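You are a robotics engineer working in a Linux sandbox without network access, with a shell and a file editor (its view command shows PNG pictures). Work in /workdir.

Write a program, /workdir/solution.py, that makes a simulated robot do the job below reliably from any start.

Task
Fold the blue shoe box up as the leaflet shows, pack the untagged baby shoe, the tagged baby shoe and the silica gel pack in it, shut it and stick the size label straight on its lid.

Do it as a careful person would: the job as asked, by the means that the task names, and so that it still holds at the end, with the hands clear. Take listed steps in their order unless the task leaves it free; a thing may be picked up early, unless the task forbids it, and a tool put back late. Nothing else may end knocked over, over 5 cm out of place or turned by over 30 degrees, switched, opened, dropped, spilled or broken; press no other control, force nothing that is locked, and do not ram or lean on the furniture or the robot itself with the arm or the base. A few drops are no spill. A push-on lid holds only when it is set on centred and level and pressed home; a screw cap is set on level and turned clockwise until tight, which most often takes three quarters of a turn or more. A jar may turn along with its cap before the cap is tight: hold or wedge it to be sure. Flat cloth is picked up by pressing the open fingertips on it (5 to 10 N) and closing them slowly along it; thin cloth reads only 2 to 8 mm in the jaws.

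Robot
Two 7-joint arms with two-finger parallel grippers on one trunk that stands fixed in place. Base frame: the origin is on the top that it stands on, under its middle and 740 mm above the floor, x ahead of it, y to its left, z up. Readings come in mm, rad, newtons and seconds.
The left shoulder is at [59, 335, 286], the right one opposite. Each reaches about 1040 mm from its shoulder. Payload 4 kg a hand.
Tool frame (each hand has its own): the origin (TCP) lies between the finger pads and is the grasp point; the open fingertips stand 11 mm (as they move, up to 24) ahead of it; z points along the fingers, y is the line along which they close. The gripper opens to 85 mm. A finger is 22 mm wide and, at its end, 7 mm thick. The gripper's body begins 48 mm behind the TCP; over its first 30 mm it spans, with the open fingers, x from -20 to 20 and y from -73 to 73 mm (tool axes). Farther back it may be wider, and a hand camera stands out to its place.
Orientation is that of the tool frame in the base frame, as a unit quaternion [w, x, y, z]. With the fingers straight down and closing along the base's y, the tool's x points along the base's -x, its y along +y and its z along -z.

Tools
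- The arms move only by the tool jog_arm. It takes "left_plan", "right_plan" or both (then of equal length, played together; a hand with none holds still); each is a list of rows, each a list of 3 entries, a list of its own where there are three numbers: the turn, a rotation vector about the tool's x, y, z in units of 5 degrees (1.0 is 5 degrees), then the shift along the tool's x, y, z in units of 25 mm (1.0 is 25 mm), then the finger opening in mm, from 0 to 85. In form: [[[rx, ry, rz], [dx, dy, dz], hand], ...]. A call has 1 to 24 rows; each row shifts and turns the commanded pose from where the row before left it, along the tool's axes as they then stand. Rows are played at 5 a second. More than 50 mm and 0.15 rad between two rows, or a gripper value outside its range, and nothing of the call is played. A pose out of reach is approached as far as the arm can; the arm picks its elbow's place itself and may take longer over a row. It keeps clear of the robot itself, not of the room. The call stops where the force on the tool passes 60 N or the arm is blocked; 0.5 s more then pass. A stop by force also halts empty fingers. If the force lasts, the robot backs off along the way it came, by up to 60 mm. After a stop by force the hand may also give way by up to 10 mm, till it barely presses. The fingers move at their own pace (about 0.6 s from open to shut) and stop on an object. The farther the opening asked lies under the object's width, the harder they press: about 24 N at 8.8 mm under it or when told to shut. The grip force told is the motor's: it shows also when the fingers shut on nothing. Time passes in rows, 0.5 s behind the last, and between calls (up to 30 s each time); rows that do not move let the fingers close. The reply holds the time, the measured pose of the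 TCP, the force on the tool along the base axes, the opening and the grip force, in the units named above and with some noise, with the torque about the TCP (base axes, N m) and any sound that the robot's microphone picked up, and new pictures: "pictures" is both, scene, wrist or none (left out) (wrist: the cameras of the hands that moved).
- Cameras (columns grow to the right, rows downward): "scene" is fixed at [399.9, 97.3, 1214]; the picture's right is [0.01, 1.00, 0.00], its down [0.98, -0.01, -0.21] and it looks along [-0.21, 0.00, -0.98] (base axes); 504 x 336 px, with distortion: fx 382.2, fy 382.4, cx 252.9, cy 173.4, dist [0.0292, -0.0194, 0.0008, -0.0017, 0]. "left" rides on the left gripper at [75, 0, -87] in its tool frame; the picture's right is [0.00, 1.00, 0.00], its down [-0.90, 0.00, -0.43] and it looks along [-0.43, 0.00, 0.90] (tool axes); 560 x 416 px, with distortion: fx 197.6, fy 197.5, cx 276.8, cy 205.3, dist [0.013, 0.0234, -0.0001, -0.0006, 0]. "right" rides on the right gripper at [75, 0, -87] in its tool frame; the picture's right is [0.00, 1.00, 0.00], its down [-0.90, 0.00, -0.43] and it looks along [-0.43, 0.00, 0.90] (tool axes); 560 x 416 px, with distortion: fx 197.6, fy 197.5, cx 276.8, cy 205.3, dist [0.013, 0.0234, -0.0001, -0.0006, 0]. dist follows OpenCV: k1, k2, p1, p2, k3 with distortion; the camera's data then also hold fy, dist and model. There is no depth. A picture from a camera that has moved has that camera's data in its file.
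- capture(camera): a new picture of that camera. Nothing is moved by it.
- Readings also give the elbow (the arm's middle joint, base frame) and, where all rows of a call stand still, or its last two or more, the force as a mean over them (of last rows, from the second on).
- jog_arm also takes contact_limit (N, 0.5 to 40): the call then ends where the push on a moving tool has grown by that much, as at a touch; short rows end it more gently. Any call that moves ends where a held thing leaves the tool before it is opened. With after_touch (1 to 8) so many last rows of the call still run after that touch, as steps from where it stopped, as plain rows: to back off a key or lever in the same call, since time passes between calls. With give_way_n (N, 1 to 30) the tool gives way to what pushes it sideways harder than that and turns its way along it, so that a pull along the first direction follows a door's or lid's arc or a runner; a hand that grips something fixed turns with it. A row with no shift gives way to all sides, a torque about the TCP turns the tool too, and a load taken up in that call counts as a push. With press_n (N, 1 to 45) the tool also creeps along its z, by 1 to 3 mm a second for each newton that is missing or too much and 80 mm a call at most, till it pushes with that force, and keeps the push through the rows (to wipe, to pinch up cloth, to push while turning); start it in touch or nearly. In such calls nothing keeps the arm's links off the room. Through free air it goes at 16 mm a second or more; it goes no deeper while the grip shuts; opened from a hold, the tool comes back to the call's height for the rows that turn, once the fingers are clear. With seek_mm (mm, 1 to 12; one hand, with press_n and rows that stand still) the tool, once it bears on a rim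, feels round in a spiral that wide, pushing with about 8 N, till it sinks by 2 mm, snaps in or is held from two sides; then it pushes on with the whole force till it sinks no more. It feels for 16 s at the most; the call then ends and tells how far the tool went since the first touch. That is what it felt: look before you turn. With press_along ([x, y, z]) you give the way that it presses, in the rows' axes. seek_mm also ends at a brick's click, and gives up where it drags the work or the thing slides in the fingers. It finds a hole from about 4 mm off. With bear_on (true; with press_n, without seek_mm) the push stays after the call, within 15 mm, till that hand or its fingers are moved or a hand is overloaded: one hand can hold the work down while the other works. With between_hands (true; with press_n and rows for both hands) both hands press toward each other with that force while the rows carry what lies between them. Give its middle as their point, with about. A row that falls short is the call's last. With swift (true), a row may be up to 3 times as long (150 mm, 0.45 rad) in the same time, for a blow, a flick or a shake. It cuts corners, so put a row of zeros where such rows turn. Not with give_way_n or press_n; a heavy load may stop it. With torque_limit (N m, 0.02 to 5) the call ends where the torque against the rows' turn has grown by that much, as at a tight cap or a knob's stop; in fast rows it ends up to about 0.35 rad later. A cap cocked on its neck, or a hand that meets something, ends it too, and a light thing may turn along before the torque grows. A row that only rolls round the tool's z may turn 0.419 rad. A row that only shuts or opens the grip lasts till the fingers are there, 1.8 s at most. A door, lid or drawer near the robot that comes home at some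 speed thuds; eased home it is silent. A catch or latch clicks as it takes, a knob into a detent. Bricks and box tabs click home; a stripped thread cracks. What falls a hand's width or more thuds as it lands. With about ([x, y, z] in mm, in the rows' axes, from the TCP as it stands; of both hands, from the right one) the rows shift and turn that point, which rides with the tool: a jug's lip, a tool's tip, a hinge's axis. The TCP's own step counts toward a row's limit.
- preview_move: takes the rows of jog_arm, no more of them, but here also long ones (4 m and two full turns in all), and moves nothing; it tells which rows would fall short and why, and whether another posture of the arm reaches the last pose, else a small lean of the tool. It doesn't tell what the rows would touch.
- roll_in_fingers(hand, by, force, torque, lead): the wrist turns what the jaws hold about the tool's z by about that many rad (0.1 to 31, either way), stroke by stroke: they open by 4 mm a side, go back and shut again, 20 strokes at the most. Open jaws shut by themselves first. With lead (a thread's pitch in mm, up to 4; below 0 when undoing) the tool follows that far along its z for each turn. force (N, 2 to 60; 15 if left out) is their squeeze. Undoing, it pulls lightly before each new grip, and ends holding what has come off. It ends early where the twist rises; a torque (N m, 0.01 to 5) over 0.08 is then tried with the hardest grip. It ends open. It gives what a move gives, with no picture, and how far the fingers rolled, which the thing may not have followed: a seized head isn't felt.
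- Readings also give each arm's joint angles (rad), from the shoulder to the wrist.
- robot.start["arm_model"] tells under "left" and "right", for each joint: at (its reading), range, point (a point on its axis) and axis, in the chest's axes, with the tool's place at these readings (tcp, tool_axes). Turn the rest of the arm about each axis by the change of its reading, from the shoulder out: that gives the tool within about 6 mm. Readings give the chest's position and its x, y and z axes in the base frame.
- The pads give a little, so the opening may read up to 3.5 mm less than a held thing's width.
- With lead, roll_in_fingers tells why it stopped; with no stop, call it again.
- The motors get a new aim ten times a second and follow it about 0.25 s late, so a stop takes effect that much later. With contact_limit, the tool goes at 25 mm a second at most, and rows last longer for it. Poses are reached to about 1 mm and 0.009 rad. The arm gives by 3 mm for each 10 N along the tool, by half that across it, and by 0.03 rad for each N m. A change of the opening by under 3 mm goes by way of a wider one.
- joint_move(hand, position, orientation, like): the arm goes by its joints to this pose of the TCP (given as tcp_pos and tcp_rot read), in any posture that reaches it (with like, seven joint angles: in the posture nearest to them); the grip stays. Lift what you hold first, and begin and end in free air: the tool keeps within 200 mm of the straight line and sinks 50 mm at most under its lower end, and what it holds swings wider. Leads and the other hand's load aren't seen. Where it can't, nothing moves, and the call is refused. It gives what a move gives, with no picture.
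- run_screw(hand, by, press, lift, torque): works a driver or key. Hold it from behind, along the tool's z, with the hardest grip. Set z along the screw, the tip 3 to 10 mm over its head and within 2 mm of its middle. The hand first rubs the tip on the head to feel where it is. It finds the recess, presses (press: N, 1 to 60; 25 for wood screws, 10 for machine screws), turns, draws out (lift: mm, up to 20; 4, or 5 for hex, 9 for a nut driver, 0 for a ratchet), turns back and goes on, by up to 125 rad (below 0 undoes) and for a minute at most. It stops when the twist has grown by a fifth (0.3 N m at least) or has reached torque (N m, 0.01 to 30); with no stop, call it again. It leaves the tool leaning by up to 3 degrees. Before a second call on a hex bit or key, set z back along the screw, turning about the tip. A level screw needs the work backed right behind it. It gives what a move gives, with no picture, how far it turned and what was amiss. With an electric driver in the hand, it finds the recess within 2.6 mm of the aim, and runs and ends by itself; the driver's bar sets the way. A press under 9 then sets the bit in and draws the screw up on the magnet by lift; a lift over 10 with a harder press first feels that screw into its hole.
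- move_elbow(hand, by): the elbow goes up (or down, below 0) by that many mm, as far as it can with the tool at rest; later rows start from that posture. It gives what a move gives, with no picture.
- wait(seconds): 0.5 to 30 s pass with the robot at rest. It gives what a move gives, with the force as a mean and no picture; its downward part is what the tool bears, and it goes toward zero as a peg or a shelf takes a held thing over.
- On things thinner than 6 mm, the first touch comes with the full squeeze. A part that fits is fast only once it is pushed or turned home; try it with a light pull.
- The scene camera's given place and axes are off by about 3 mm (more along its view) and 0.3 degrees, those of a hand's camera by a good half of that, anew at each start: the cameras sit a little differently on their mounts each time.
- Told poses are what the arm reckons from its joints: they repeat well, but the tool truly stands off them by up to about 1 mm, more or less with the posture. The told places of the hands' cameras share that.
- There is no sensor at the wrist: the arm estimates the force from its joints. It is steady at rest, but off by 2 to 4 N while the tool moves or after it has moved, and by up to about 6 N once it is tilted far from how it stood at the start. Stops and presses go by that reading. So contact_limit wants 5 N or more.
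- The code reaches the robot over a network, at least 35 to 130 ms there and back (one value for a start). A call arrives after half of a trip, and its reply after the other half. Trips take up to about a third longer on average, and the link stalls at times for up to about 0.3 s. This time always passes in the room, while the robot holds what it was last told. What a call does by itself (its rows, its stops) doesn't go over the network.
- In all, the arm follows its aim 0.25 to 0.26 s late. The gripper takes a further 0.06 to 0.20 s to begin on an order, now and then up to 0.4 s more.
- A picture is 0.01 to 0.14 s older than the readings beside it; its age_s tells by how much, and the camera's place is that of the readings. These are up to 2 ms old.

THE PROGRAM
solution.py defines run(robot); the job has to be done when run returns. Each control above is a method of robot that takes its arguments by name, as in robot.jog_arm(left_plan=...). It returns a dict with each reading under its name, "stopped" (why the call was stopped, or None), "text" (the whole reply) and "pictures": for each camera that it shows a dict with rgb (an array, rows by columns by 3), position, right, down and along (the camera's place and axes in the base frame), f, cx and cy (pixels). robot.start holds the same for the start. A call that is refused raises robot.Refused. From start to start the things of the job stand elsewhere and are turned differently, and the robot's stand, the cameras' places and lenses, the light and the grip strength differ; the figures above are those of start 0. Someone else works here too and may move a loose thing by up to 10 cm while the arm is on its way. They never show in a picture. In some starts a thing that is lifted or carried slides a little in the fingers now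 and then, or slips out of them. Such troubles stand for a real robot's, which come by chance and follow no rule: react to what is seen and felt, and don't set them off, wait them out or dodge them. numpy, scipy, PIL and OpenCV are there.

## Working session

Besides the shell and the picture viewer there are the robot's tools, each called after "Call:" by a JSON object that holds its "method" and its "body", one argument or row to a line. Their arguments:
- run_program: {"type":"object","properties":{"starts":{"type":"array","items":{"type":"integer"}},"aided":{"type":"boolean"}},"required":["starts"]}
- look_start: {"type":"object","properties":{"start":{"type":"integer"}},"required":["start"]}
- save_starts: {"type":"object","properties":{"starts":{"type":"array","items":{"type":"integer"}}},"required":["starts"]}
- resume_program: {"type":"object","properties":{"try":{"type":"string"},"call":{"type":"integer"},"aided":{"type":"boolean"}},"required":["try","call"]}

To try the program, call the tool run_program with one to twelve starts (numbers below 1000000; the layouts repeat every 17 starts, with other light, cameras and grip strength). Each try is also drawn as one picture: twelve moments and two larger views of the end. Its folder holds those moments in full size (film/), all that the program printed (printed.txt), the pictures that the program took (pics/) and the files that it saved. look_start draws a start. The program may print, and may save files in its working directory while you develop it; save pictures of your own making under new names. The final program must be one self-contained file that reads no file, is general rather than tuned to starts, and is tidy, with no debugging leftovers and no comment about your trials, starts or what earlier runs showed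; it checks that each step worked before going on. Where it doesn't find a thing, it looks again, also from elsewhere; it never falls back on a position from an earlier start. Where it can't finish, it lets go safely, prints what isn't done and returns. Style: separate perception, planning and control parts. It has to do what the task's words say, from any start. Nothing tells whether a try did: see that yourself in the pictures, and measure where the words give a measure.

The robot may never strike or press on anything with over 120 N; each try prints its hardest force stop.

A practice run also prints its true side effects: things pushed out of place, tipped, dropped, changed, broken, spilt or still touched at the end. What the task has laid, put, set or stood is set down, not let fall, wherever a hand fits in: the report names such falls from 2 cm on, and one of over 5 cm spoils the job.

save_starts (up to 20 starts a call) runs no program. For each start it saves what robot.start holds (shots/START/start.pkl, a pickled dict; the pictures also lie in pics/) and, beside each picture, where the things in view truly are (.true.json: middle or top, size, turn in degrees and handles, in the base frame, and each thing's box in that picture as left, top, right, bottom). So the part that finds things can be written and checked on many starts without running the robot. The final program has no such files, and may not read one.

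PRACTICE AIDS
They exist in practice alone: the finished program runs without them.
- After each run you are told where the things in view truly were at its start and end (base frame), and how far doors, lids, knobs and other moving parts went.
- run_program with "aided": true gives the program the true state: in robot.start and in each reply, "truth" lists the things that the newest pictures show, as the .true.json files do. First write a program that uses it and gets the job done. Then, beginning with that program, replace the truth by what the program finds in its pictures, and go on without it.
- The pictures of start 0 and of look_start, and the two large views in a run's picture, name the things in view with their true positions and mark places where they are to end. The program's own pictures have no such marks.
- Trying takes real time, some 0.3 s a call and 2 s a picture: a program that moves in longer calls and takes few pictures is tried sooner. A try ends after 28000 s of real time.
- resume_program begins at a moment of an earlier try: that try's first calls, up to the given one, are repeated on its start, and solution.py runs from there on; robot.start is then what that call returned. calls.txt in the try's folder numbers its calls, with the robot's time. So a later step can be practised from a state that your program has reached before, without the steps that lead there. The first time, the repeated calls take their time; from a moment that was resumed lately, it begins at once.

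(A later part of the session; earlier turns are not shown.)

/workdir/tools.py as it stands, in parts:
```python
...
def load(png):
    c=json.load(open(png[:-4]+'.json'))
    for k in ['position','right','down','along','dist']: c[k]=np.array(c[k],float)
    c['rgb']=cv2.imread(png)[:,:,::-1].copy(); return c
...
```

View /workdir/v/a.png

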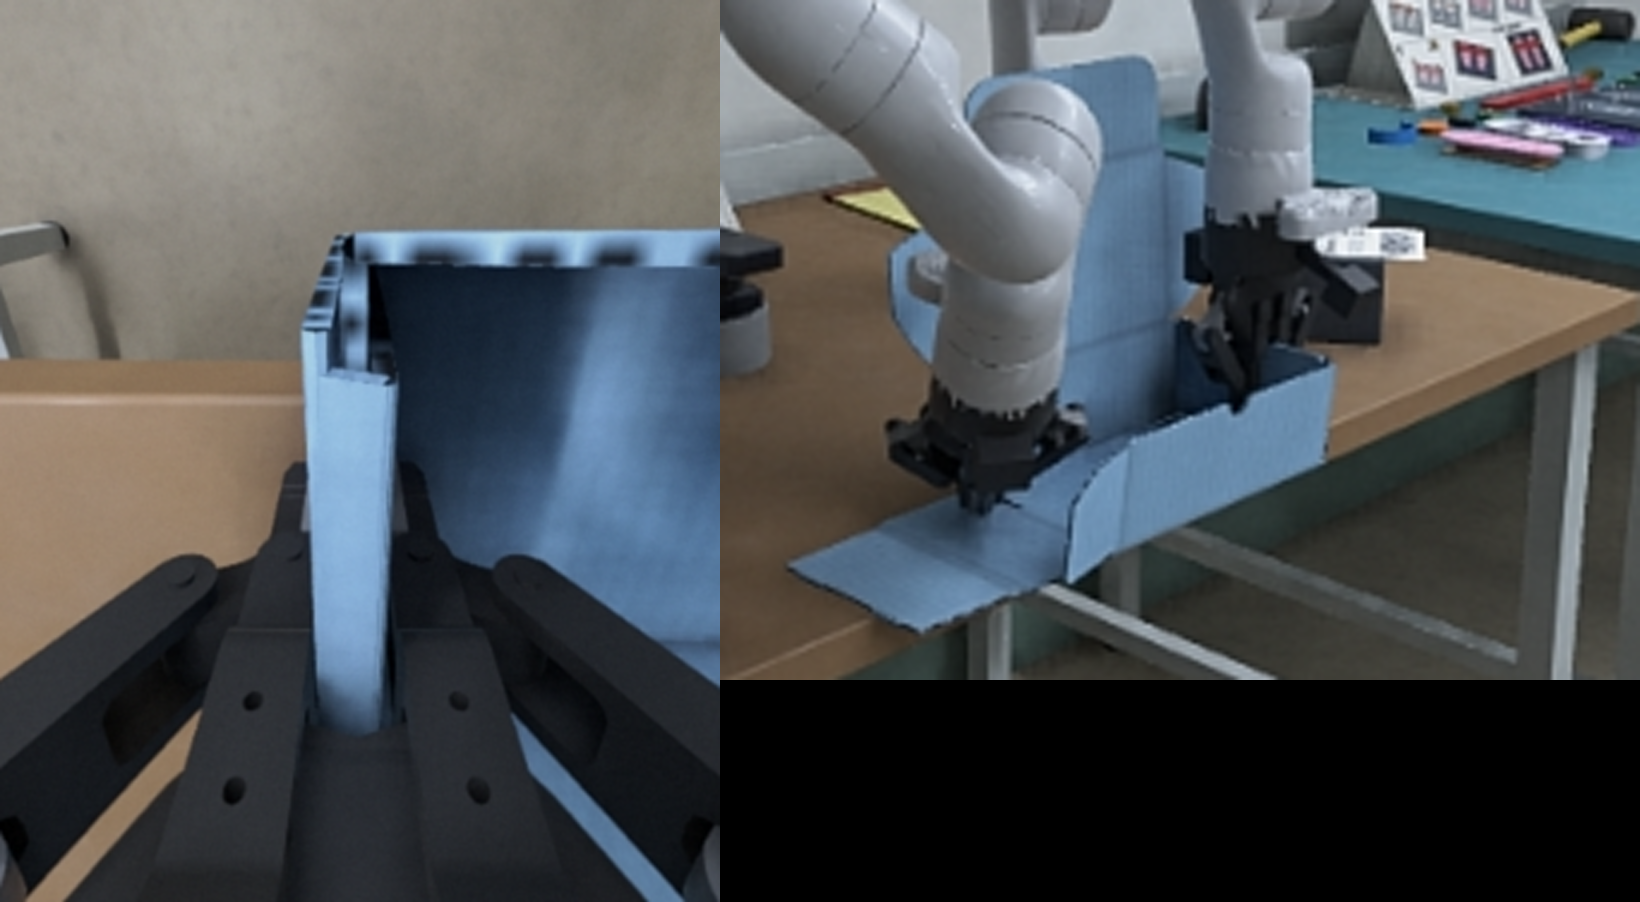

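```bash
cd /workdir; ls; ls src runs; cat src/ylib.py
```

```text
geo.py
lay.py
mk.py
pics
runs
shots
show.sh
solution.py
src
start0
t1.py
tools.py
top.py
v
runs:
002_start14
003_start14
004_start14
005_start12
006_start12
007_start12
008_start12
009_start12
009_start7
010_start10
010_start4
011_start16
012_start16
013_start16
014_start16
015_start16
016_start16
017_start16
018_start16
019_start16
020_start16
021_start16
022_start16
023_start16
024_start16
025_start16
026_start16
027_start16
028_start16
029_start16

src:
m.py
x0.py
x1.py
x2.py
x3.py
x4.py
x5.py
xlib.py
y1.py
y1b.py
y2.py
y3.py
y4.py
y5.py
ylib.py
import numpy as np, time, json, math
from scipy.spatial.transform import Rotation as Rot
np.set_printoptions(precision=1,suppress=True,linewidth=200)
def qR(q): return Rot.from_quat([q[1],q[2],q[3],q[0]]).as_matrix()
rx=lambda a:Rot.from_euler('x',a,degrees=True).as_matrix()
ry=lambda a:Rot.from_euler('y',a,degrees=True).as_matrix()
rz=lambda a:Rot.from_euler('z',a,degrees=True).as_matrix()
D=np.diag([-1.,1,-1])
V=lambda *a:np.array(a,float)
sin=lambda a:math.sin(math.radians(a)); cos=lambda a:math.cos(math.radians(a))
SH={'left':V(59,335,286),'right':V(59,-335,286)}
def down(az): return rz(az+180)@D
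def lean(az,a): return Rot.from_rotvec(math.radians(a)*V(-sin(az),cos(az),0)).as_matrix()
def ahead(w): return 11.2+0.963*(math.sqrt(56.7**2-(w/2-5.5)**2)-43)
def wrap(a): return (a+180)%360-180
def split(R):
    z=-R[:,2]; ax=np.cross([0,0,1],z); n=np.linalg.norm(ax)
    t=ax/n*math.atan2(n,z[2]) if n>1e-9 else V(0,0,0)
    x=Rot.from_rotvec(-t).apply(R[:,0]); return t,math.degrees(math.atan2(x[1],x[0]))
def rho(h,p,R):
    w=p-309.5*R[:,2]-SH[h]; a=math.degrees(math.atan2(w[1],w[0])); return wrap(split(R)[1]-a),a
def interp(h,p,R,p1,R1,step,n=1,ang=0.14):
    t0,_=split(R); t1,_=split(R1); r0,a0=rho(h,p,R); r1,a1=rho(h,p1,R1)
    y0=a0+r0; y1=a0+wrap(a1-a0)+r1
    if abs(wrap(y1-y0))<30: y1=y0+wrap(y1-y0)
    tot=np.linalg.norm(t1-t0+V(0,0,math.radians(y1-y0)))
    n=max(n,int(np.ceil(max(np.linalg.norm(p1-p)/step,tot*1.03/ang))))
    return [(p+(p1-p)*k,Rot.from_rotvec(t0+(t1-t0)*k).as_matrix()@down(y0+(y1-y0)*k)) for k in np.arange(1,n+1)/n]
class X:
    def __init__(s,robot):
        s.r=robot; s.st=robot.start; s.cmd={h:s.meas(h) for h in('left','right')}
        s.w={h:min(85,s.st[h+'_width']) if s.st[h+'_width']>2 and s.st[h+'_gripper_force']<5 else 0 for h in s.cmd}
        s.T={}; s.note(s.st); s.log=open('log.txt','w'); s.n=0; s.o=V(0,0,0); s.B=np.eye(3)
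    def p(s,*a): print(*a,file=s.log,flush=True)
    def note(s,r):
        if r.get('truth'):
            for t in r['truth']: s.T[t['name'].replace('blue shoe box ','')]=dict(t)
            s.seen=[t['name'].replace('blue shoe box ','') for t in r['truth']]
    def meas(s,h): return np.array(s.st[h+'_tcp_pos'],float),qR(s.st[h+'_tcp_rot'])
    def F(s,h): return np.array(s.st[h+'_ft_force'])
    def frame(s,o=None,yaw=None):
        if o is None: t=s.T['blue shoe box']; o=t['centre']; yaw=t['yaw']
        s.o=V(o[0],o[1],0); s.B=rz(yaw); s.yaw=yaw
    def wp(s,p,R,w=None,side=0,tip=True,step=45,n=1):
        "box-frame waypoint; side: which pad face (tool y sign) is the point; tip: at the fingertip's level"
        return dict(p=V(*p),R=R,w=w,side=side,tip=tip,step=step,n=n)
    def path(s,h,pts):
        out=[];p,R=s.cmd[h]; w=s.w[h]
        for k in pts:
            if k['w'] is not None: w=k['w']
            R1=s.B@k['R']; p1=s.o+s.B@k['p']-R1@V(0,k['side']*w/2,ahead(w) if k['tip'] else 0)
            out+=[(q,Q,w) for q,Q in interp(h,p,R,p1,R1,k['step'],k['n'])]; p,R=p1,R1
        return out
    def rows(s,h,path):
        out=[];p,R=s.cmd[h]
        for q,Q,w in path:
            out.append([list(map(float,Rot.from_matrix(R.T@Q).as_rotvec()/math.radians(5))),list(map(float,R.T@(q-p)/25)),float(w)]); p,R=q,Q; s.w[h]=w
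        s.cmd[h]=(p,R); return out
    def go(s,plans,pic=None,quiet=False,**kw):
        import re
        paths={h:s.path(h,v) for h,v in plans.items()}
        n=max(len(v) for v in paths.values())
        for h in plans: paths[h]=paths[h]+[paths[h][-1]]*(n-len(paths[h]))
        i=0; again=0
        while i<n:
            k={h+'_plan':s.rows(h,v[i:i+24]) for h,v in paths.items()}
            if pic and i+24>=n: k['pictures']=pic
            s.st=s.r.jog_arm(**k,**kw); s.n+=1; s.note(s.st)
            extra=[l for l in s.st['text'].split('\n') if not l.startswith(('left_','right_','chest','time_s','left joints','right joints'))]
            if extra: s.p('   !',s.n,extra)
            if s.st['stopped'] or 'out of reach' in s.st['text']:
                for h in plans: s.cmd[h]=s.meas(h)
                m=re.search(r'stopped in row (\d+).*held thing left',s.st['text'])
                if m and again<4:
                    again+=1; i+=max(0,int(m.group(1))-2); continue
                if not kw: s.cap('scene'); raise RuntimeError('stop')
                break
            i+=24
        if not quiet: s.p(s.n,'t%.0f'%s.st['time_s'],*['%s err %s F %s w %.1f'%(h[0],s.B.T@(s.meas(h)[0]-s.cmd[h][0]),s.B.T@s.F(h),s.st[h+'_width']) for h in plans])
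        if pic: s.angles()
        return s.st
    def wait(s,t): s.st=s.r.wait(seconds=t); s.n+=1
    def cap(s,c):
        r=s.r.capture(camera=c); s.n+=1; s.note(r); s.angles(); return r
    def angles(s):
        b=s.T.get('blue shoe box',{})
        ab=lambda k:''.join(w[0] for w in k.split())
        s.p('   ANG',s.n,' '.join('%s=%.0f'%(ab(k),s.T[k]['now']) for k in s.seen if 'now' in s.T[k] and 'shoe' not in k),'box' if 'blue shoe box' in s.seen else 'old',b.get('centre'),b.get('yaw'),b.get('tilt',''))
import pickle
_go=X.go
def go(s,*a,**k):
    try: return _go(s,*a,**k)
    finally: s.keep()
def keep(s):
    s.states=getattr(s,'states',{}); s.states[s.n]=dict(cmd={h:(p.tolist(),R.tolist()) for h,(p,R) in s.cmd.items()},w=dict(s.w),o=s.o.tolist(),yaw=s.yaw)
    json.dump(s.states,open('state.json','w'))
def restore(s,d,n):
    s.cmd={h:(np.array(p),np.array(R)) for h,(p,R) in d['cmd'].items()}; s.w=d['w']; s.frame(d['o'],d['yaw']); s.n=n
X.go=go; X.keep=keep; X.restore=restore
```

```bash
cd /workdir; cat src/y4.py; echo ------; cat src/y5.py; echo ------; cat src/m.py; echo -----; cat mk.py; cat show.sh
```

```text
class Edge:
    "a flat panel: hinge point H, outward azimuth az, length L"
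    def __init__(s,x,H,az,L,cam):
        s.x=x; s.H=V(*H,0); s.az=az; s.d=V(cos(az),sin(az),0); s.L=L; s.R0=down(cam); s.side=1 if s.R0[:,1]@s.d>0 else -1
    def P(s,d,z,l,w=55,**kw): return s.x.wp(s.H+s.d*d+V(0,0,z),lean(s.az,l)@s.R0,w,s.side,**kw)
    def C(s,d,z,w,l=0,**kw): return s.x.wp(s.H+s.d*d+V(0,0,z),lean(s.az,l)@s.R0,w,0,tip=False,**kw)
    def above(s): return [s.P(s.L+9,120,6),s.P(s.L+9,15,6)]
    def stage1(s,h,top=50,pre=(7.5,9.5)):
        x=s.x; L=s.L
        x.go({h:[s.P(L+9,0.3,6,step=6),s.P(L-pre[0],0.3,6,step=5)]},quiet=1)
        ts=[t for t in (1.5,3.5,6,10,15,21,28,35,42,50,58,66,74) if t<=top]
        arc=[s.P((L-np.interp(t,[0,12,40,70],[pre[0],pre[1],pre[1],5]))*cos(t),(L-np.interp(t,[0,12,40,70],[pre[0],pre[1],pre[1],5]))*sin(t),6) for t in ts]
        x.go({h:arc[:6]})
        x.go({h:arc[6:]+[s.P((L+16)*cos(top-5),(L+16)*sin(top-5),10),s.P(L+9,45,20)]},pic='scene')
    def ramp(s):
        f=s.L/74.5
        return [s.P(s.L+1,6,20,step=20),s.P(s.L-11,7,20),s.P(43.5*f,25*f,20,step=12),s.P(23.5*f,38*f,15,step=15),s.P(9.5,42*f,5)]
def need(x,name,lo,hi=999):
    if name in x.seen and not lo<=x.T[name]['now']<=hi: raise RuntimeError(name)
SIDE={1:'right',-1:'left'}
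def front(x,A,Bh,s):
    wp=x.wp; RA=lean(90+90*s,15)@down(180); e=Edge(x,(50*s,-66.5),-90,74.5,90-90*s)
    x.go({A:[wp((-15*s,15,150),RA,0),wp((-15*s,15,15),RA)],Bh:e.above()},quiet=1)
    x.go({A:[wp((-15*s,15,-7),RA,step=6)]},quiet=1)
    e.stage1(Bh)
    x.go({Bh:e.ramp()+[e.C(0,60,30,n=2),e.C(0,60,0,n=3)]},quiet=1)
    x.go({A:[wp((-15*s,15,40),RA),wp((-150*s,105,120),RA)]},quiet=1)
def drag(x,Bh,s,o,yaw):
    x.frame(o,yaw); x.go({Bh:[x.wp((50*s,-66.5,60),down(90-90*s),tip=False,step=25)]},pic='scene')
def back(x,A,Bh,s):
    wp=x.wp; k=-s; RB=down(90-90*s); e=Edge(x,(105*k,107),90-90*k,63,90); RP=lean(-90,15)@RB
    x.go({Bh:[wp((50*s,-66.5,60),RB,25,tip=False,n=2),wp((50*s,-66.5,90),RB,25),wp((50*s,30,90),RP,0),wp((50*s,30,12),RP),wp((50*s,30,-7),RP,step=6)],A:e.above()},quiet=1)
    e.stage1(A)
    def at(t,l=None,dz=0,**kw):
        R=lean(-90,t-42 if l is None else l)@e.R0; c=V(105*k,66.5+45*cos(t)-42*sin(t),1.5+45*sin(t)+42*cos(t)+dz)-5.5*R[:,2]
        return wp(c,R,tip=False,**kw)
    x.go({A:e.ramp()+[e.C(0,49,20,n=2),at(0),at(0,w=0,n=3)]},pic='scene')
    x.go({A:[at(t) for t in (3,7,12,18,25,33,41,48)]},pic='scene'); need(x,'back wall',35)
    x.go({A:[at(t) for t in (56,64,72,80,87,92)]},pic='scene'); need(x,'back wall',80)
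    x.go({A:[at(92,50,-8,step=4)]},pic='scene')
    x.go({A:[at(92,38,-17,n=4)]},pic='scene')
    x.go({A:[at(92,25,-28,n=4)]},pic='both'); need(x,'back wall',80)
    x.go({Bh:[wp((60*s,10,100),RP),wp((50*s,-100,100),RB)]},pic='scene')
def overfold(x,Bh,s):
    e=Edge(x,(50*s,-66.5),-90,74.5,90-90*s)
    over=lambda t,**k:e.P(60*cos(t)+1.5*sin(t),1.5+60*sin(t)-1.5*cos(t),0,**k)
    x.go({Bh:[e.P(70,90,10),e.P(70,40,10),e.P(25,40,10,step=15),e.P(-10,58,0,step=15)]+[over(t) for t in (110,120,130,136,142,148,154)]},pic='scene')
    x.wait(12)
    x.go({Bh:[over(t) for t in (140,125,110)]+[e.P(15,58,0,n=2),e.P(15,100,0)]},pic='scene')
def ears(x,A,k):
    wp=x.wp; R0=down(-90); out=90-90*k
    R=lean(out,12)@R0
    c=lambda f,r=42,o=15:(k*(105+r*cos(f)+o*sin(f)),-67.5+r*sin(f)-o*cos(f))
    Rf=lambda f:lean(90,8*min(1,max(0,(f-60)/90)))@lean(out,25)@R0
    x.go({A:[wp((*c(0,42,28),120),Rf(0),0),wp((*c(0,42,28),14),Rf(0))]+[wp((*c(f),14),Rf(f)) for f in range(0,166,15)]+[wp((*c(170),14),Rf(170),n=5)]},pic='scene')
    x.go({A:[wp((*c(135),50),Rf(170)),wp((*c(120),95),Rf(170)),wp((k*200,0,110),R)]},pic='scene'); need(x,SIDE[k]+' front ear',65)
    c=lambda f,r=42,o=15:(k*(105+r*cos(f)+o*sin(f)),66.5-r*sin(f)+o*cos(f))
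    Rf=lambda f:lean(-90,15*min(1,max(0,(f-30)/90)))@lean(out,35-15*min(1,max(0,(f-90)/60)))@R0
    x.go({A:[wp((k*200,40,60),Rf(0)),wp((k*200,92,30),Rf(0)),wp((k*150,90,25),Rf(0))]+[wp((*c(f),25),Rf(f)) for f in range(0,91,15)]},pic='scene')
    x.go({A:[wp((*c(f),25),Rf(f)) for f in range(105,166,15)]+[wp((*c(170),25),Rf(170),n=5)]},pic='both')
    x.go({A:[wp((*c(135),50),Rf(170)),wp((*c(120),95),Rf(170)),wp((k*220,0,130),R0)]},pic='both'); need(x,SIDE[k]+' back ear',65); x.p(x.T[SIDE[k]+' back ear']['now'])
def raise_side(x,A,k):
    e=Edge(x,(186.5*k,20),90-90*k,79,-90); P=e.P
    x.go({A:e.above()})
    e.stage1(A,top=66,pre=(7.5,8))
    e=Edge(x,(186.5*k,0),90-90*k,79,-90); P=e.P
    x.go({A:[P(80,6,20,step=20),P(67,7,20),P(45,30,20,step=12),P(22,52,15,step=15),P(3,62,5)]},pic='scene')
    Q=lambda t,**kw:e.C(-78.5+75*cos(t)+7*cos(45+t/2),75*sin(t)+62,10,**kw)
    x.go({A:[Q(20,n=3)]+[Q(t) for t in range(30,91,10)]},pic='scene')
    x.wait(3)
    x.go({A:[e.C(-66,140,50,n=2),e.C(-46,190,50),e.C(74,170,50,25)]},pic='scene')
def roll(x,A,k):
    e=Edge(x,(0,0),90-90*k,0,-90); P=lambda a,z,l,w=50,**kw:e.P(a,z,l,w,**kw)
    x.go({A:[P(250,85,30),P(160,85,30,step=20)]},pic='scene')
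    x.go({A:[P(130,75,30,step=10),P(112,58,28,step=10)]},pic='scene')
    x.go({A:[P(110,45,12,step=10),P(110,38,0,step=10)]},pic='scene')
    x.go({A:[P(110,38,0,w) for w in (43,36,29,22,15)]},pic='scene')
    x.go({A:[e.C(104.5,62,0,n=4)]},pic='both')
    x.go({A:[e.C(104.5,62,30,n=2),e.C(104.5,130,30)]},pic='both')
------
def front(x,A,Bh,s):
    wp=x.wp; RA=lean(90+90*s,15)@down(180); e=Edge(x,(45*s,-66.5),-90,74.5,90-90*s)
    x.go({A:[wp((-15*s,40,150),RA,0),wp((-15*s,40,15),RA)],Bh:e.above()},quiet=1)
    x.go({A:[wp((-15*s,40,-7),RA,step=6)]},quiet=1)
    e.stage1(Bh)
    e=Edge(x,(80*s,-66.5),-90,74.5,90-90*s)
    over=lambda t,**k:e.P(60*cos(t)+1.5*sin(t),1.5+60*sin(t)-1.5*cos(t),0,**k)
    x.go({Bh:[e.P(83,45,20)]+e.ramp()+[e.P(-10,58,0,step=15)]+[over(t) for t in (110,120,130,136,142,148,154)]},pic='scene')
    x.wait(10)
    x.go({Bh:[over(t) for t in (140,125,110,95)]+[e.C(0,64,40,n=2)]},pic='scene')
    x.go({Bh:[e.C(0,64,0,n=3)]})
    x.go({A:[wp((-15*s,40,60),RA),wp((-150*s,105,130),RA)]},quiet=1)
def drag(x,Bh,s,o,yaw):
    x.frame(o,yaw); x.go({Bh:[x.wp((80*s,-66.5,64),down(90-90*s),tip=False,step=25)]},pic='scene')
def back(x,A,Bh,s):
    wp=x.wp; k=-s; RB=down(90-90*s); e=Edge(x,(105*k,107),90-90*k,63,90); RP=lean(-90,15)@RB
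    x.go({Bh:[wp((80*s,-66.5,64),RB,25,tip=False,n=2),wp((80*s,-66.5,95),RB,25),wp((50*s,40,95),RP,0),wp((50*s,40,12),RP),wp((50*s,40,-7),RP,step=6)],A:e.above()},pic='scene')
    e.stage1(A)
    def at(t,l=None,dz=0,**kw):
        R=lean(-90,t-50 if l is None else l)@e.R0; c=V(105*k,66.5+54*cos(t)-44*sin(t),1.5+54*sin(t)+44*cos(t)+dz)-5.5*R[:,2]
        return wp(c,R,tip=False,**kw)
    x.go({A:e.ramp()+[e.C(0,52,20,n=2),at(0),at(0,w=0,n=3)]},pic='scene')
    x.go({A:[at(t) for t in (3,7,12,18,25,33,41,48)]},pic='scene'); need(x,'back wall',35)
    x.go({A:[at(t) for t in (56,64,72,80,87,92)]},pic='scene'); need(x,'back wall',80)
    x.go({A:[at(92,None,-11,step=4)]},pic='scene')
    x.go({Bh:[wp((60*s,20,100),RP),wp((170*s,-60,130),RB)]},pic='scene')
def earpose(x,k,t,e,a=36,b=6,l=50,w=None,dz=0,**kw):
    Rw=lean(-90,t); Re=lean(90-90*k,90-e)
    R=Rw@Re@lean(90,l)@down(90); p=V(105*k,66.5,1.5+dz)+Rw@(Re@V(0,b,a))
    return x.wp(p-R[:,2]*ahead(0),R,w,tip=False,**kw)
def back(x,A,Bh,s):
    wp=x.wp; k=-s; RB=down(90-90*s); e=Edge(x,(105*k,97),90-90*k,63,90); RP=lean(-90,15)@down(-90)
    x.go({Bh:[wp((80*s,-66.5,64),RB,25,tip=False,n=2),wp((80*s,-66.5,95),RB,25),wp((50*s,28,95),RP,0),wp((50*s,28,12),RP),wp((50*s,28,-7),RP,step=6)],A:e.above()},pic='scene')
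    e.stage1(A)
    at=lambda *a,**kw:earpose(x,k,*a,**kw)
    x.go({A:e.ramp()+[e.C(0,56,20,n=2),at(0,90),at(0,90,w=0,n=3)]},pic='scene')
    x.go({A:[at(t,90) for t in (3,7,12,18,25,33,41,48)]},pic='scene'); need(x,'back wall',35)
    x.go({A:[at(t,e) for t,e in ((55,85),(62,78),(68,71),(74,64),(79,58),(84,55),(88,55))]},pic='scene'); need(x,'back wall',75)
    x.go({A:[at(88,55,dz=-10,step=4)]},pic='scene')
    x.go({Bh:[wp((50*s,28,10),RP,step=6),wp((60*s,20,100),RP),wp((170*s,-60,130),RP)]},pic='scene')
def back_ear(x,A,k):
    out=90-90*k; R0=down(-90); W=lambda u,v,z,lo,lf,**kw:x.wp((k*u,v,z),lean(-90,lf)@lean(out,lo)@R0,0,**kw)
    x.go({A:[W(200,0,110,30,0),W(195,45,40,47,0),W(195,92,24,47,0),W(158,90,22,47,0)]+[W(*p) for p in[(157,70,22,47,0),(155,50,22,47,0),(148,32,22,45,8),(132,20,24,35,14),(112,16,28,25,18),(90,20,32,20,22),(74,32,36,15,24),(66,44,38,15,25)]]+[W(65,47,38,15,25,n=5)]},pic='scene')
    x.go({A:[W(80,15,45,15,22),W(90,0,95,15,15),W(170,-70,120,20,0)]},pic='scene')
def front_ear(x,A,k):
    wp=x.wp; R0=down(-90); out=90-90*k
    c=lambda f,r=42,o=15:(k*(105+r*cos(f)+o*sin(f)),-67.5+r*sin(f)-o*cos(f))
    Rf=lambda f:lean(90,8*min(1,max(0,(f-60)/90)))@lean(out,25)@R0
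    x.go({A:[wp((*c(0,42,32),110),Rf(0),0),wp((*c(0,42,32),14),Rf(0))]+[wp((*c(f),14),Rf(f)) for f in range(0,166,15)]+[wp((*c(165),14),Rf(170),n=4)]},pic='scene')
    x.go({A:[wp((*c(135),50),Rf(170)),wp((*c(120),95),Rf(170)),wp((k*200,0,110),lean(out,12)@R0)]},pic='scene')
def raise_side(x,A,k):
    e=Edge(x,(186.5*k,20),90-90*k,79,-90); P=e.P
    x.go({A:e.above()})
    e.stage1(A,top=58,pre=(7.5,8))
    e=Edge(x,(186.5*k,-5),90-90*k,79,-90); P=e.P
    x.go({A:[P(80,6,20,step=20),P(67,7,20),P(45,30,20,step=12),P(22,52,15,step=15),P(3,62,5)]},pic='scene')
    Q=lambda t,**kw:e.C(-78.5+75*cos(t)+7*cos(45+t/2),75*sin(t)+62,10,**kw)
    x.go({A:[Q(20,n=3)]+[Q(t) for t in range(30,91,10)]},pic='scene')
    x.go({A:[e.C(-66,140,40,n=2),e.C(-30,130,60),e.C(0,120,60),e.C(10,175,60),e.C(70,170,0,15)]},pic='scene')
def roll(x,A,k):
    e=Edge(x,(0,-5),90-90*k,0,-90)
    I=lambda u,z,l,w,**kw:x.wp((k*u,-5,z),lean(e.az,l)@e.R0,w,-e.side,**kw)
    x.go({A:[I(235,95,15,0),I(175,95,15,0,step=20),I(135,105,15,0,step=15),I(105,110,12,0,step=15)]},pic='scene')
    x.go({A:[I(84,104,8,0,step=12),I(70,92,0,0,step=12),I(66,82,-8,0,n=3)]},pic='scene')
    x.go({A:[I(66,82,-8,w) for w in range(6,73,6)]+[I(66,80,0,72),I(66,78,8,72)]},pic='both')
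    x.go({A:[I(*p) for p in[(66,72,8,66),(66,66,8,60),(67,60,6,54),(69,54,4,48),(72,48,2,42),(76,43,0,36)]]},pic='both')
    x.go({A:[I(*p) for p in[(80,39,0,30),(85,36,0,25),(90,34,0,20),(95,33,0,15)]]},pic='both')
    x.go({A:[e.C(104.5,57,0,n=4)]},pic='both')
    x.go({A:[e.C(104.5,57,30,n=3),e.C(104.5,130,30)]},pic='both')
------
def run(robot):
    x=X(robot); x.restore(*STATE); A='left'; k=1
    try:
        e=Edge(x,(0,-5),90-90*k,0,-90)
        x.go({A:[e.C(104.5,10,7.5,n=4)]},pic='both')
        x.go({A:[e.C(104.5,8,4,n=4)]},pic='both')
        x.go({A:[e.C(104.5,30,4,n=2),e.C(104.5,34,30,n=3),e.C(104.5,130,30)]},pic='both')
    except RuntimeError as e: x.p('ABORT',e)
-----
import sys,json,glob
files=[a for a in sys.argv[1:] if not a.isdigit()]; nums=[a for a in sys.argv[1:] if a.isdigit()]
src=''.join(open('src/%s.py'%f).read() for f in files)
if nums:
    d=json.load(open(glob.glob('runs/%s_*'%nums[0])[0]+'/state.json')); n=int(nums[1]); k=max(int(i) for i in d if int(i)<=n)
    src+='\nSTATE=(%r,%d)\n'%(d[str(k)],n)
open('solution.py','w').write(src)
for d in $(ls -d runs/* | tail -${1:-1}); do echo $d; sed -E 's/ [a-z]+=-?[01]\b//g; s/ +/ /g; s/\.0\b//g' $d/log.txt; done; date
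```

```bash
cd /workdir; sh show.sh 3 | cut -c1-260 | tail -60; python - <<'E'
import json,glob
for s in (16,):
    d=json.load(open(glob.glob('shots/%d/pics/*scene.true.json'%s)[0]))
    for t in (d if isinstance(d,list) else d.get('things',d)): print(t)
E
cat geo.py
```

```text
runs/027_start16
 ! 38 ['stopped in row 6 (left hand): the held thing left the tool; the commanded pose is now the measured one']
39 t113 l err [-0.8 -0.4 1.9] F [-2.7 0.9 3. ] w 39.6
 ANG 39 riw=126 lbe=56 row=90 rwt=17 rfe=90 rbe=91 lfe=-13 box [425, 62, 2] 90 0
40 t114 l err [-3. -0.5 6.8] F [-4.3 3.5 14.2] w 21.2
 ANG 40 riw=125 row=90 lbe=55 rwt=40 rfe=90 rbe=90 lfe=-13 box [425, 62, 2] 90 0
41 t115 l err [-0.7 -2. 8.8] F [ 1. 0.7 16.7] w 16
 ANG 41 riw=124 row=90 lbe=55 rwt=49 rfe=90 rbe=90 lfe=-13 box [425, 62, 2] 90 0
42 t116 l err [-0.2 -2.4 6.1] F [-1.7 0.6 11.9] w 15.2
 ANG 42 row=90 riw=123 lbe=55 rfe=90 rbe=90 rwt=51 lfe=-13 box [425, 62, 2] 90 0
43 t117 l err [-0.3 -2.2 7.4] F [-0.5 0.7 15.7] w 14.8
 ANG 43 row=90 riw=122 lbe=55 rfe=90 rbe=90 rwt=52 lfe=-13 box [425, 62, 2] 90 0
44 t118 l err [ 0. -2.1 11.1] F [-0.1 2.7 22.9] w 14.4
 ANG 44 row=90 riw=121 lbe=55 rfe=90 rbe=90 rwt=55 lfe=-13 box [425, 62, 2] 90 0
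45 t119 l err [-0.4 -2.1 14.4] F [ 1.2 4.1 30.4] w 14.4
 ANG 45 row=90 riw=115 lbe=55 rfe=90 rbe=90 rwt=61 lfe=-13 box [425, 62, 2] 90 0
46 t121 l err [0.2 0. 0.8] F [-0.1 0.6 -1.3] w 30
 ANG 46 lbe=55 riw=73 rwt=30 rfe=85 rbe=90 lfe=-13 box [423, 62, 2] 90 0
runs/028_start16
46 t120 l err [-0.1 -2.1 14.1] F [ 1.9 4.1 30. ] w 12.8
 ANG 46 row=90 riw=114 lbe=55 rfe=90 rbe=90 rwt=63 lfe=-13 box [425, 62, 2] 90 0
47 t122 l err [-0.1 -2.2 18. ] F [ 2.5 6. 38.6] w 12.4
 ANG 47 row=90 riw=113 lbe=55 rfe=90 rbe=90 rwt=64 lfe=-13 box [425, 62, 2] 90 0

49 t125 l err [-0.4 -2.8 21.5] F [ 3.5 7.4 46.4] w 12.4
 ANG 49 row=90 riw=108 lbe=55 rfe=90 rbe=90 rwt=70 lfe=-13 box [425, 62, 2] 90 0

51 t129 l err [-0.5 -3.1 23.4] F [ 5. 7.7 51.1] w 12.4
 ANG 51 row=90 riw=108 lbe=55 rfe=90 rbe=90 rwt=70 lfe=-13 box [425, 62, 2] 90 0

53 t134 l err [0.3 0. 1.1] F [-0.3 0.4 0.2] w 30
 ANG 53 lbe=55 riw=73 rwt=38 rfe=85 rbe=90 lfe=-13 box [424, 62, 2] 90 0
runs/029_start16
50 t127 l err [ 0.1 -2.7 21.4] F [ 4.9 6.7 46.3] w 12.4
 ANG 50 row=90 riw=108 lbe=55 rfe=90 rbe=90 rwt=70 lfe=-13 box [425, 62, 2] 90 0
51 t128 l err [ 1.3 -2.9 23.2] F [ 6.1 7.5 51.6] w 9.6
 ANG 51 row=90 riw=110 lbe=55 rfe=90 rbe=90 rwt=70 lfe=-13 box [425, 62, 2] 90 0
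52 t131 l err [0.2 0.2 0.7] F [ 0.1 0.7 -0.2] w 30.4
 ANG 52 lbe=55 riw=73 rwt=38 rfe=85 rbe=90 lfe=-13 box [424, 62, 2] 90 0
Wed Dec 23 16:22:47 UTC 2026
{'name': 'blue shoe box', 'centre': [276.0, 90.0, 2.0], 'size': [216.0, 133.0, 3.0], 'yaw': 88.0, 'tilt': 0, 'foot_top_z': [0.0, 3.0], 'box': [204, 200, 286, 229]}
{'name': 'untagged baby shoe', 'centre': [356.0, -306.0, 31.0], 'size': [54.0, 135.0, 62.0], 'yaw': -113.0, 'tilt': 0, 'foot_top_z': [0.0, 62.0], 'box': [135, 230, 163, 277]}
{'name': 'blue shoe box inside', 'top': [272.0, 90.0, 3.0], 'size': [172.0, 106.0], 'yaw': 88.0}
{'name': 'tagged baby shoe', 'centre': [11.0, -168.0, 31.0], 'size': [54.0, 135.0, 62.0], 'yaw': 103.0, 'tilt': 0, 'foot_top_z': [0.0, 62.0], 'box': [103, 193, 140, 219]}
{'name': 'silica gel pack', 'centre': [157.0, -242.0, 13.0], 'size': [40.0, 30.0, 25.0], 'yaw': 171.0, 'tilt': 0, 'foot_top_z': [0.0, 25.0], 'box': [118, 223, 134, 237]}
{'name': 'size label', 'centre': [327.0, 458.0, 75.0], 'size': [102.0, 92.0, 0.0], 'yaw': 124.0, 'tilt': 0, 'foot_top_z': [74.0, 76.0], 'box': [319, 166, 346, 175]}
{'name': 'shoe strap', 'centre': [363.0, -309.0, 46.0], 'handles': [[370.0, -286.0, 33.0]], 'moves': 'turns', 'axis': [0.92, -0.4, 0.0], 'pivot': [351.0, -329.0, 30.0], 'now': -0.0, 'shut_open': [0.0, 110.0], 'box': [135, 241, 160, 259]}
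{'name': 'blue shoe box front wall', 'centre': [380.0, 87.0, 2.0], 'moves': 'turns', 'axis': [-0.03, -1.0, 0.0], 'pivot': [342.0, 88.0, 2.0], 'now': 0.0, 'shut_open': [90.0, 0.0], 'box': [236, 210, 305, 237]}
{'name': 'blue shoe box right front ear', 'centre': [382.0, 222.0, 2.0], 'handles': [[379.0, 247.0, 2.0]], 'moves': 'turns', 'axis': [1.0, -0.03, 0.0], 'pivot': [383.0, 192.0, 2.0], 'now': -0.0, 'shut_open': [90.0, 0.0], 'box': [287, 206, 314, 217]}
{'name': 'blue shoe box left front ear', 'centre': [375.0, -48.0, 2.0], 'handles': [[370.0, -72.0, 2.0]], 'moves': 'turns', 'axis': [-1.0, 0.03, 0.0], 'pivot': [378.0, -18.0, 2.0], 'now': -0.0, 'shut_open': [90.0, 0.0], 'box': [220, 228, 254, 242]}
{'name': 'blue shoe box right outer wall', 'centre': [280.0, 236.0, 2.0], 'moves': 'turns', 'axis': [1.0, -0.03, 0.0], 'pivot': [279.0, 198.0, 2.0], 'now': -0.0, 'shut_open': [90.0, 0.0], 'box': [257, 195, 304, 210]}
{'name': 'blue shoe box left inner wall', 'centre': [270.0, -137.0, 2.0], 'handles': [[269.0, -166.0, 2.0]], 'moves': 'turns', 'axis': [-1.0, 0.03, 0.0], 'pivot': [271.0, -100.0, 2.0], 'now': 0.0, 'shut_open': [90.0, 0.0], 'box': [160, 223, 210, 245]}
{'name': 'blue shoe box right wall top', 'centre': [281.0, 277.0, 2.0], 'moves': 'turns', 'axis': [1.0, -0.03, 0.0], 'pivot': [281.0, 273.0, 2.0], 'now': 0.0, 'shut_open': [90.0, 0.0], 'box': [274, 195, 304, 204]}
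{'name': 'blue shoe box left wall top', 'centre': [271.0, -97.0, 2.0], 'moves': 'turns', 'axis': [-1.0, 0.03, 0.0], 'pivot': [271.0, -93.0, 2.0], 'now': 0.0, 'shut_open': [90.0, 0.0], 'box': [182, 223, 212, 237]}
{'name': 'blue shoe box right inner wall', 'centre': [282.0, 317.0, 2.0], 'handles': [[283.0, 346.0, 2.0]], 'moves': 'turns', 'axis': [1.0, -0.03, 0.0], 'pivot': [281.0, 280.0, 2.0], 'now': 0.0, 'shut_open': [90.0, 0.0], 'box': [275, 191, 317, 204]}
{'name': 'blue shoe box left outer wall', 'centre': [272.0, -56.0, 2.0], 'moves': 'turns', 'axis': [-1.0, 0.03, 0.0], 'pivot': [273.0, -18.0, 2.0], 'now': -0.0, 'shut_open': [90.0, 0.0], 'box': [182, 217, 235, 237]}
import numpy as np, math, cv2
from scipy.spatial.transform import Rotation as Rot
exec(open('src/ylib.py').read())
def _mir(p,k): return [(k*u,v) for u,v in p]
PAN={'floor':(None,None,None,[(108,-66.5),(108,66.5),(-108,66.5),(-108,-66.5)]),
 'fw':('floor',(0,-66.5),(0,-1),[(105,-66.5),(105,-141),(-105,-141),(-105,-66.5)]),
 'bw':('floor',(0,66.5),(0,1),[(105,66.5),(105,142),(-105,142),(-105,66.5)]),
 'l':('bw',(0,142),(0,1),[(97,142),(97,271),(-97,271),(-97,142)]),
 'tf':('l',(0,271),(0,1),[(93,271),(93,341),(-93,341),(-93,271)])}
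for k,c in((1,'r'),(-1,'l')):
    ear=[(105,69),(168,69),(168,123),(143,137),(105,139)]
    PAN[c+'fe']=('fw',(105*k,0),(k,0),[(k*u,-v) for u,v in ear]); PAN[c+'be']=('bw',(105*k,0),(k,0),_mir(ear,k))
    PAN[c+'lw']=('l',(97*k,0),(k,0),_mir([(97,144),(130,160),(145,175),(164,200),(164,243),(97,267)],k))
    PAN[c+'ow']=('floor',(108*k,0),(k,0),_mir([(108,-67.5),(183,-67.5),(183,67.5),(108,67.5)],k))
    PAN[c+'wt']=(c+'ow',(183*k,0),(k,0),_mir([(183,-65),(190,-65),(190,65),(183,65)],k))
    PAN[c+'iw']=(c+'wt',(190*k,0),(k,0),_mir([(190,-63.5),(264,-61),(264,61),(190,63.5)],k))
def frames(a):
    T={'floor':(np.eye(3),V(0,0,0))}
    for n,(par,H,d,_) in PAN.items():
        if par is None: continue
        R=Rot.from_rotvec(math.radians(a.get(n,0))*V(d[1],-d[0],0)).as_matrix(); H=V(*H,1.5); R0,t0=T[par]
        T[n]=(R0@R,R0@(H-R@H)+t0)
    return T
def boxpts(x,y,h,st=4):
    g=np.stack(np.meshgrid(*[np.linspace(a,b,max(2,int(abs(b-a)/st)+1)) for a,b in(x,y,h)]),-1).reshape(-1,3); return g*[1,1,-1]
def seg(a,b,hx,st=3):
    n=int(np.hypot(a[0]-b[0],a[1]-b[1])/st)+2
    return np.array([(x,a[0]+(b[0]-a[0])*t,-(a[1]+(b[1]-a[1])*t)) for t in np.linspace(0,1,n) for x in np.linspace(-hx,hx,7)])
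FIX={'palm':boxpts((-20,20),(-30,30),(48,100),5),'cam':boxpts((65,100),(-22,22),(83,112),5),'block':boxpts((-56,-30),(-20,20),(83,120),5),'white':boxpts((38,82),(-46,46),(140,170),7),
 'body':np.array([(r*cos(a),r*sin(a),-h) for h in range(95,330,8) for a in range(0,360,12) for r in [38 if h<150 else 46]])}
def hand(w):
    t=-ahead(w); y=w/2; K=np.interp(w,[0,85],[62,73]); out=dict(FIX)
    pad=np.vstack([seg((y,t),(y,t+37),11),seg((y,t),(y+7,t),11),seg((y+7,t),(y+13,t+15),11),seg((y+13,t+15),(y+13,t+33),11)])
    kn=np.vstack([seg((y+13,t+33),(y+31,t+45),14),seg((y+31,t+45),(K,60),14),seg((K,60),(38,100),18),seg((y+3,t+43),(13,57),18)])
    for s,c in((1,'+'),(-1,'-')): out['pad'+c]=pad*[1,s,1]; out['kn'+c]=kn*[1,s,1]
    return out
def pdist(P,poly):
    q=np.array(poly,float); d=np.full(len(P),1e9); ins=np.ones(len(P),bool); a_=q; b_=np.roll(q,-1,0); sg=np.sign(np.sum(a_[:,0]*b_[:,1]-a_[:,1]*b_[:,0]))
    for a,b in zip(a_,b_):
        e=b-a; r=P[:,:2]-a; t=np.clip(r@e/(e@e),0,1); d=np.minimum(d,np.linalg.norm(r-t[:,None]*e,axis=1)); ins&=sg*(e[0]*r[:,1]-e[1]*r[:,0])>=0
    return np.hypot(np.where(ins,0,d),P[:,2]-1.5)-1.5
def pose(k,w):
    w=w if k['w'] is None else k['w']; return k['p']-k['R']@V(0,k['side']*w/2,ahead(w) if k['tip'] else 0),k['R'],w
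def clear(k,a,w=0,lim=6):
    p,R,w=pose(k,w); T=frames(a); out=[]
    for hn,pts in hand(w).items():
        P=p+pts@R.T
        if P[:,2].min()<lim+3: out.append('%s/table %.0f'%(hn,P[:,2].min()))
        for n,(R0,t0) in T.items():
            d=pdist((P-t0)@R0,PAN[n][3]).min()
            if d<lim: out.append('%s/%s %.0f'%(hn,n,d))
    return ', '.join(out)
def draw(items,a,name='a',sc=1.5):
    "items: list of (waypoint,w); three views"
    ims=[]
    for ax,(i,j,xr,yr) in enumerate([(0,2,(-300,300),(-10,330)),(1,2,(-220,220),(-10,330)),(0,1,(-300,300),(-170,170))]):
        im=np.full((int((yr[1]-yr[0])*sc),int((xr[1]-xr[0])*sc),3),255,np.uint8); px=lambda P:np.stack([(P[:,i]-xr[0])*sc,(yr[1]-P[:,j])*sc],1).astype(int)
        for m,(k,w) in enumerate(items):
            p,R,w=pose(k,w)
            for hn,pts in hand(w).items():
                for q in px(p+pts@R.T): cv2.circle(im,tuple(map(int,q)),0,(0,0,220) if 'pad' in hn else [(60,60,60),(0,140,0),(160,0,160)][m%3],-1)
        for n,(R0,t0) in frames(a).items(): cv2.polylines(im,[px(np.array([(u,v,1.5) for u,v in PAN[n][3]])@R0.T+t0)],True,(255,100,0),2)
        ims.append(im)
    top=np.hstack(ims[:2]); bot=np.full((ims[2].shape[0],top.shape[1],3),255,np.uint8); bot[:,:ims[2].shape[1]]=ims[2]
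    cv2.imwrite('v/%s.png'%name,np.vstack([top,bot]))
class Dummy:
    wp=X.wp
x=Dummy(); wp=x.wp
```

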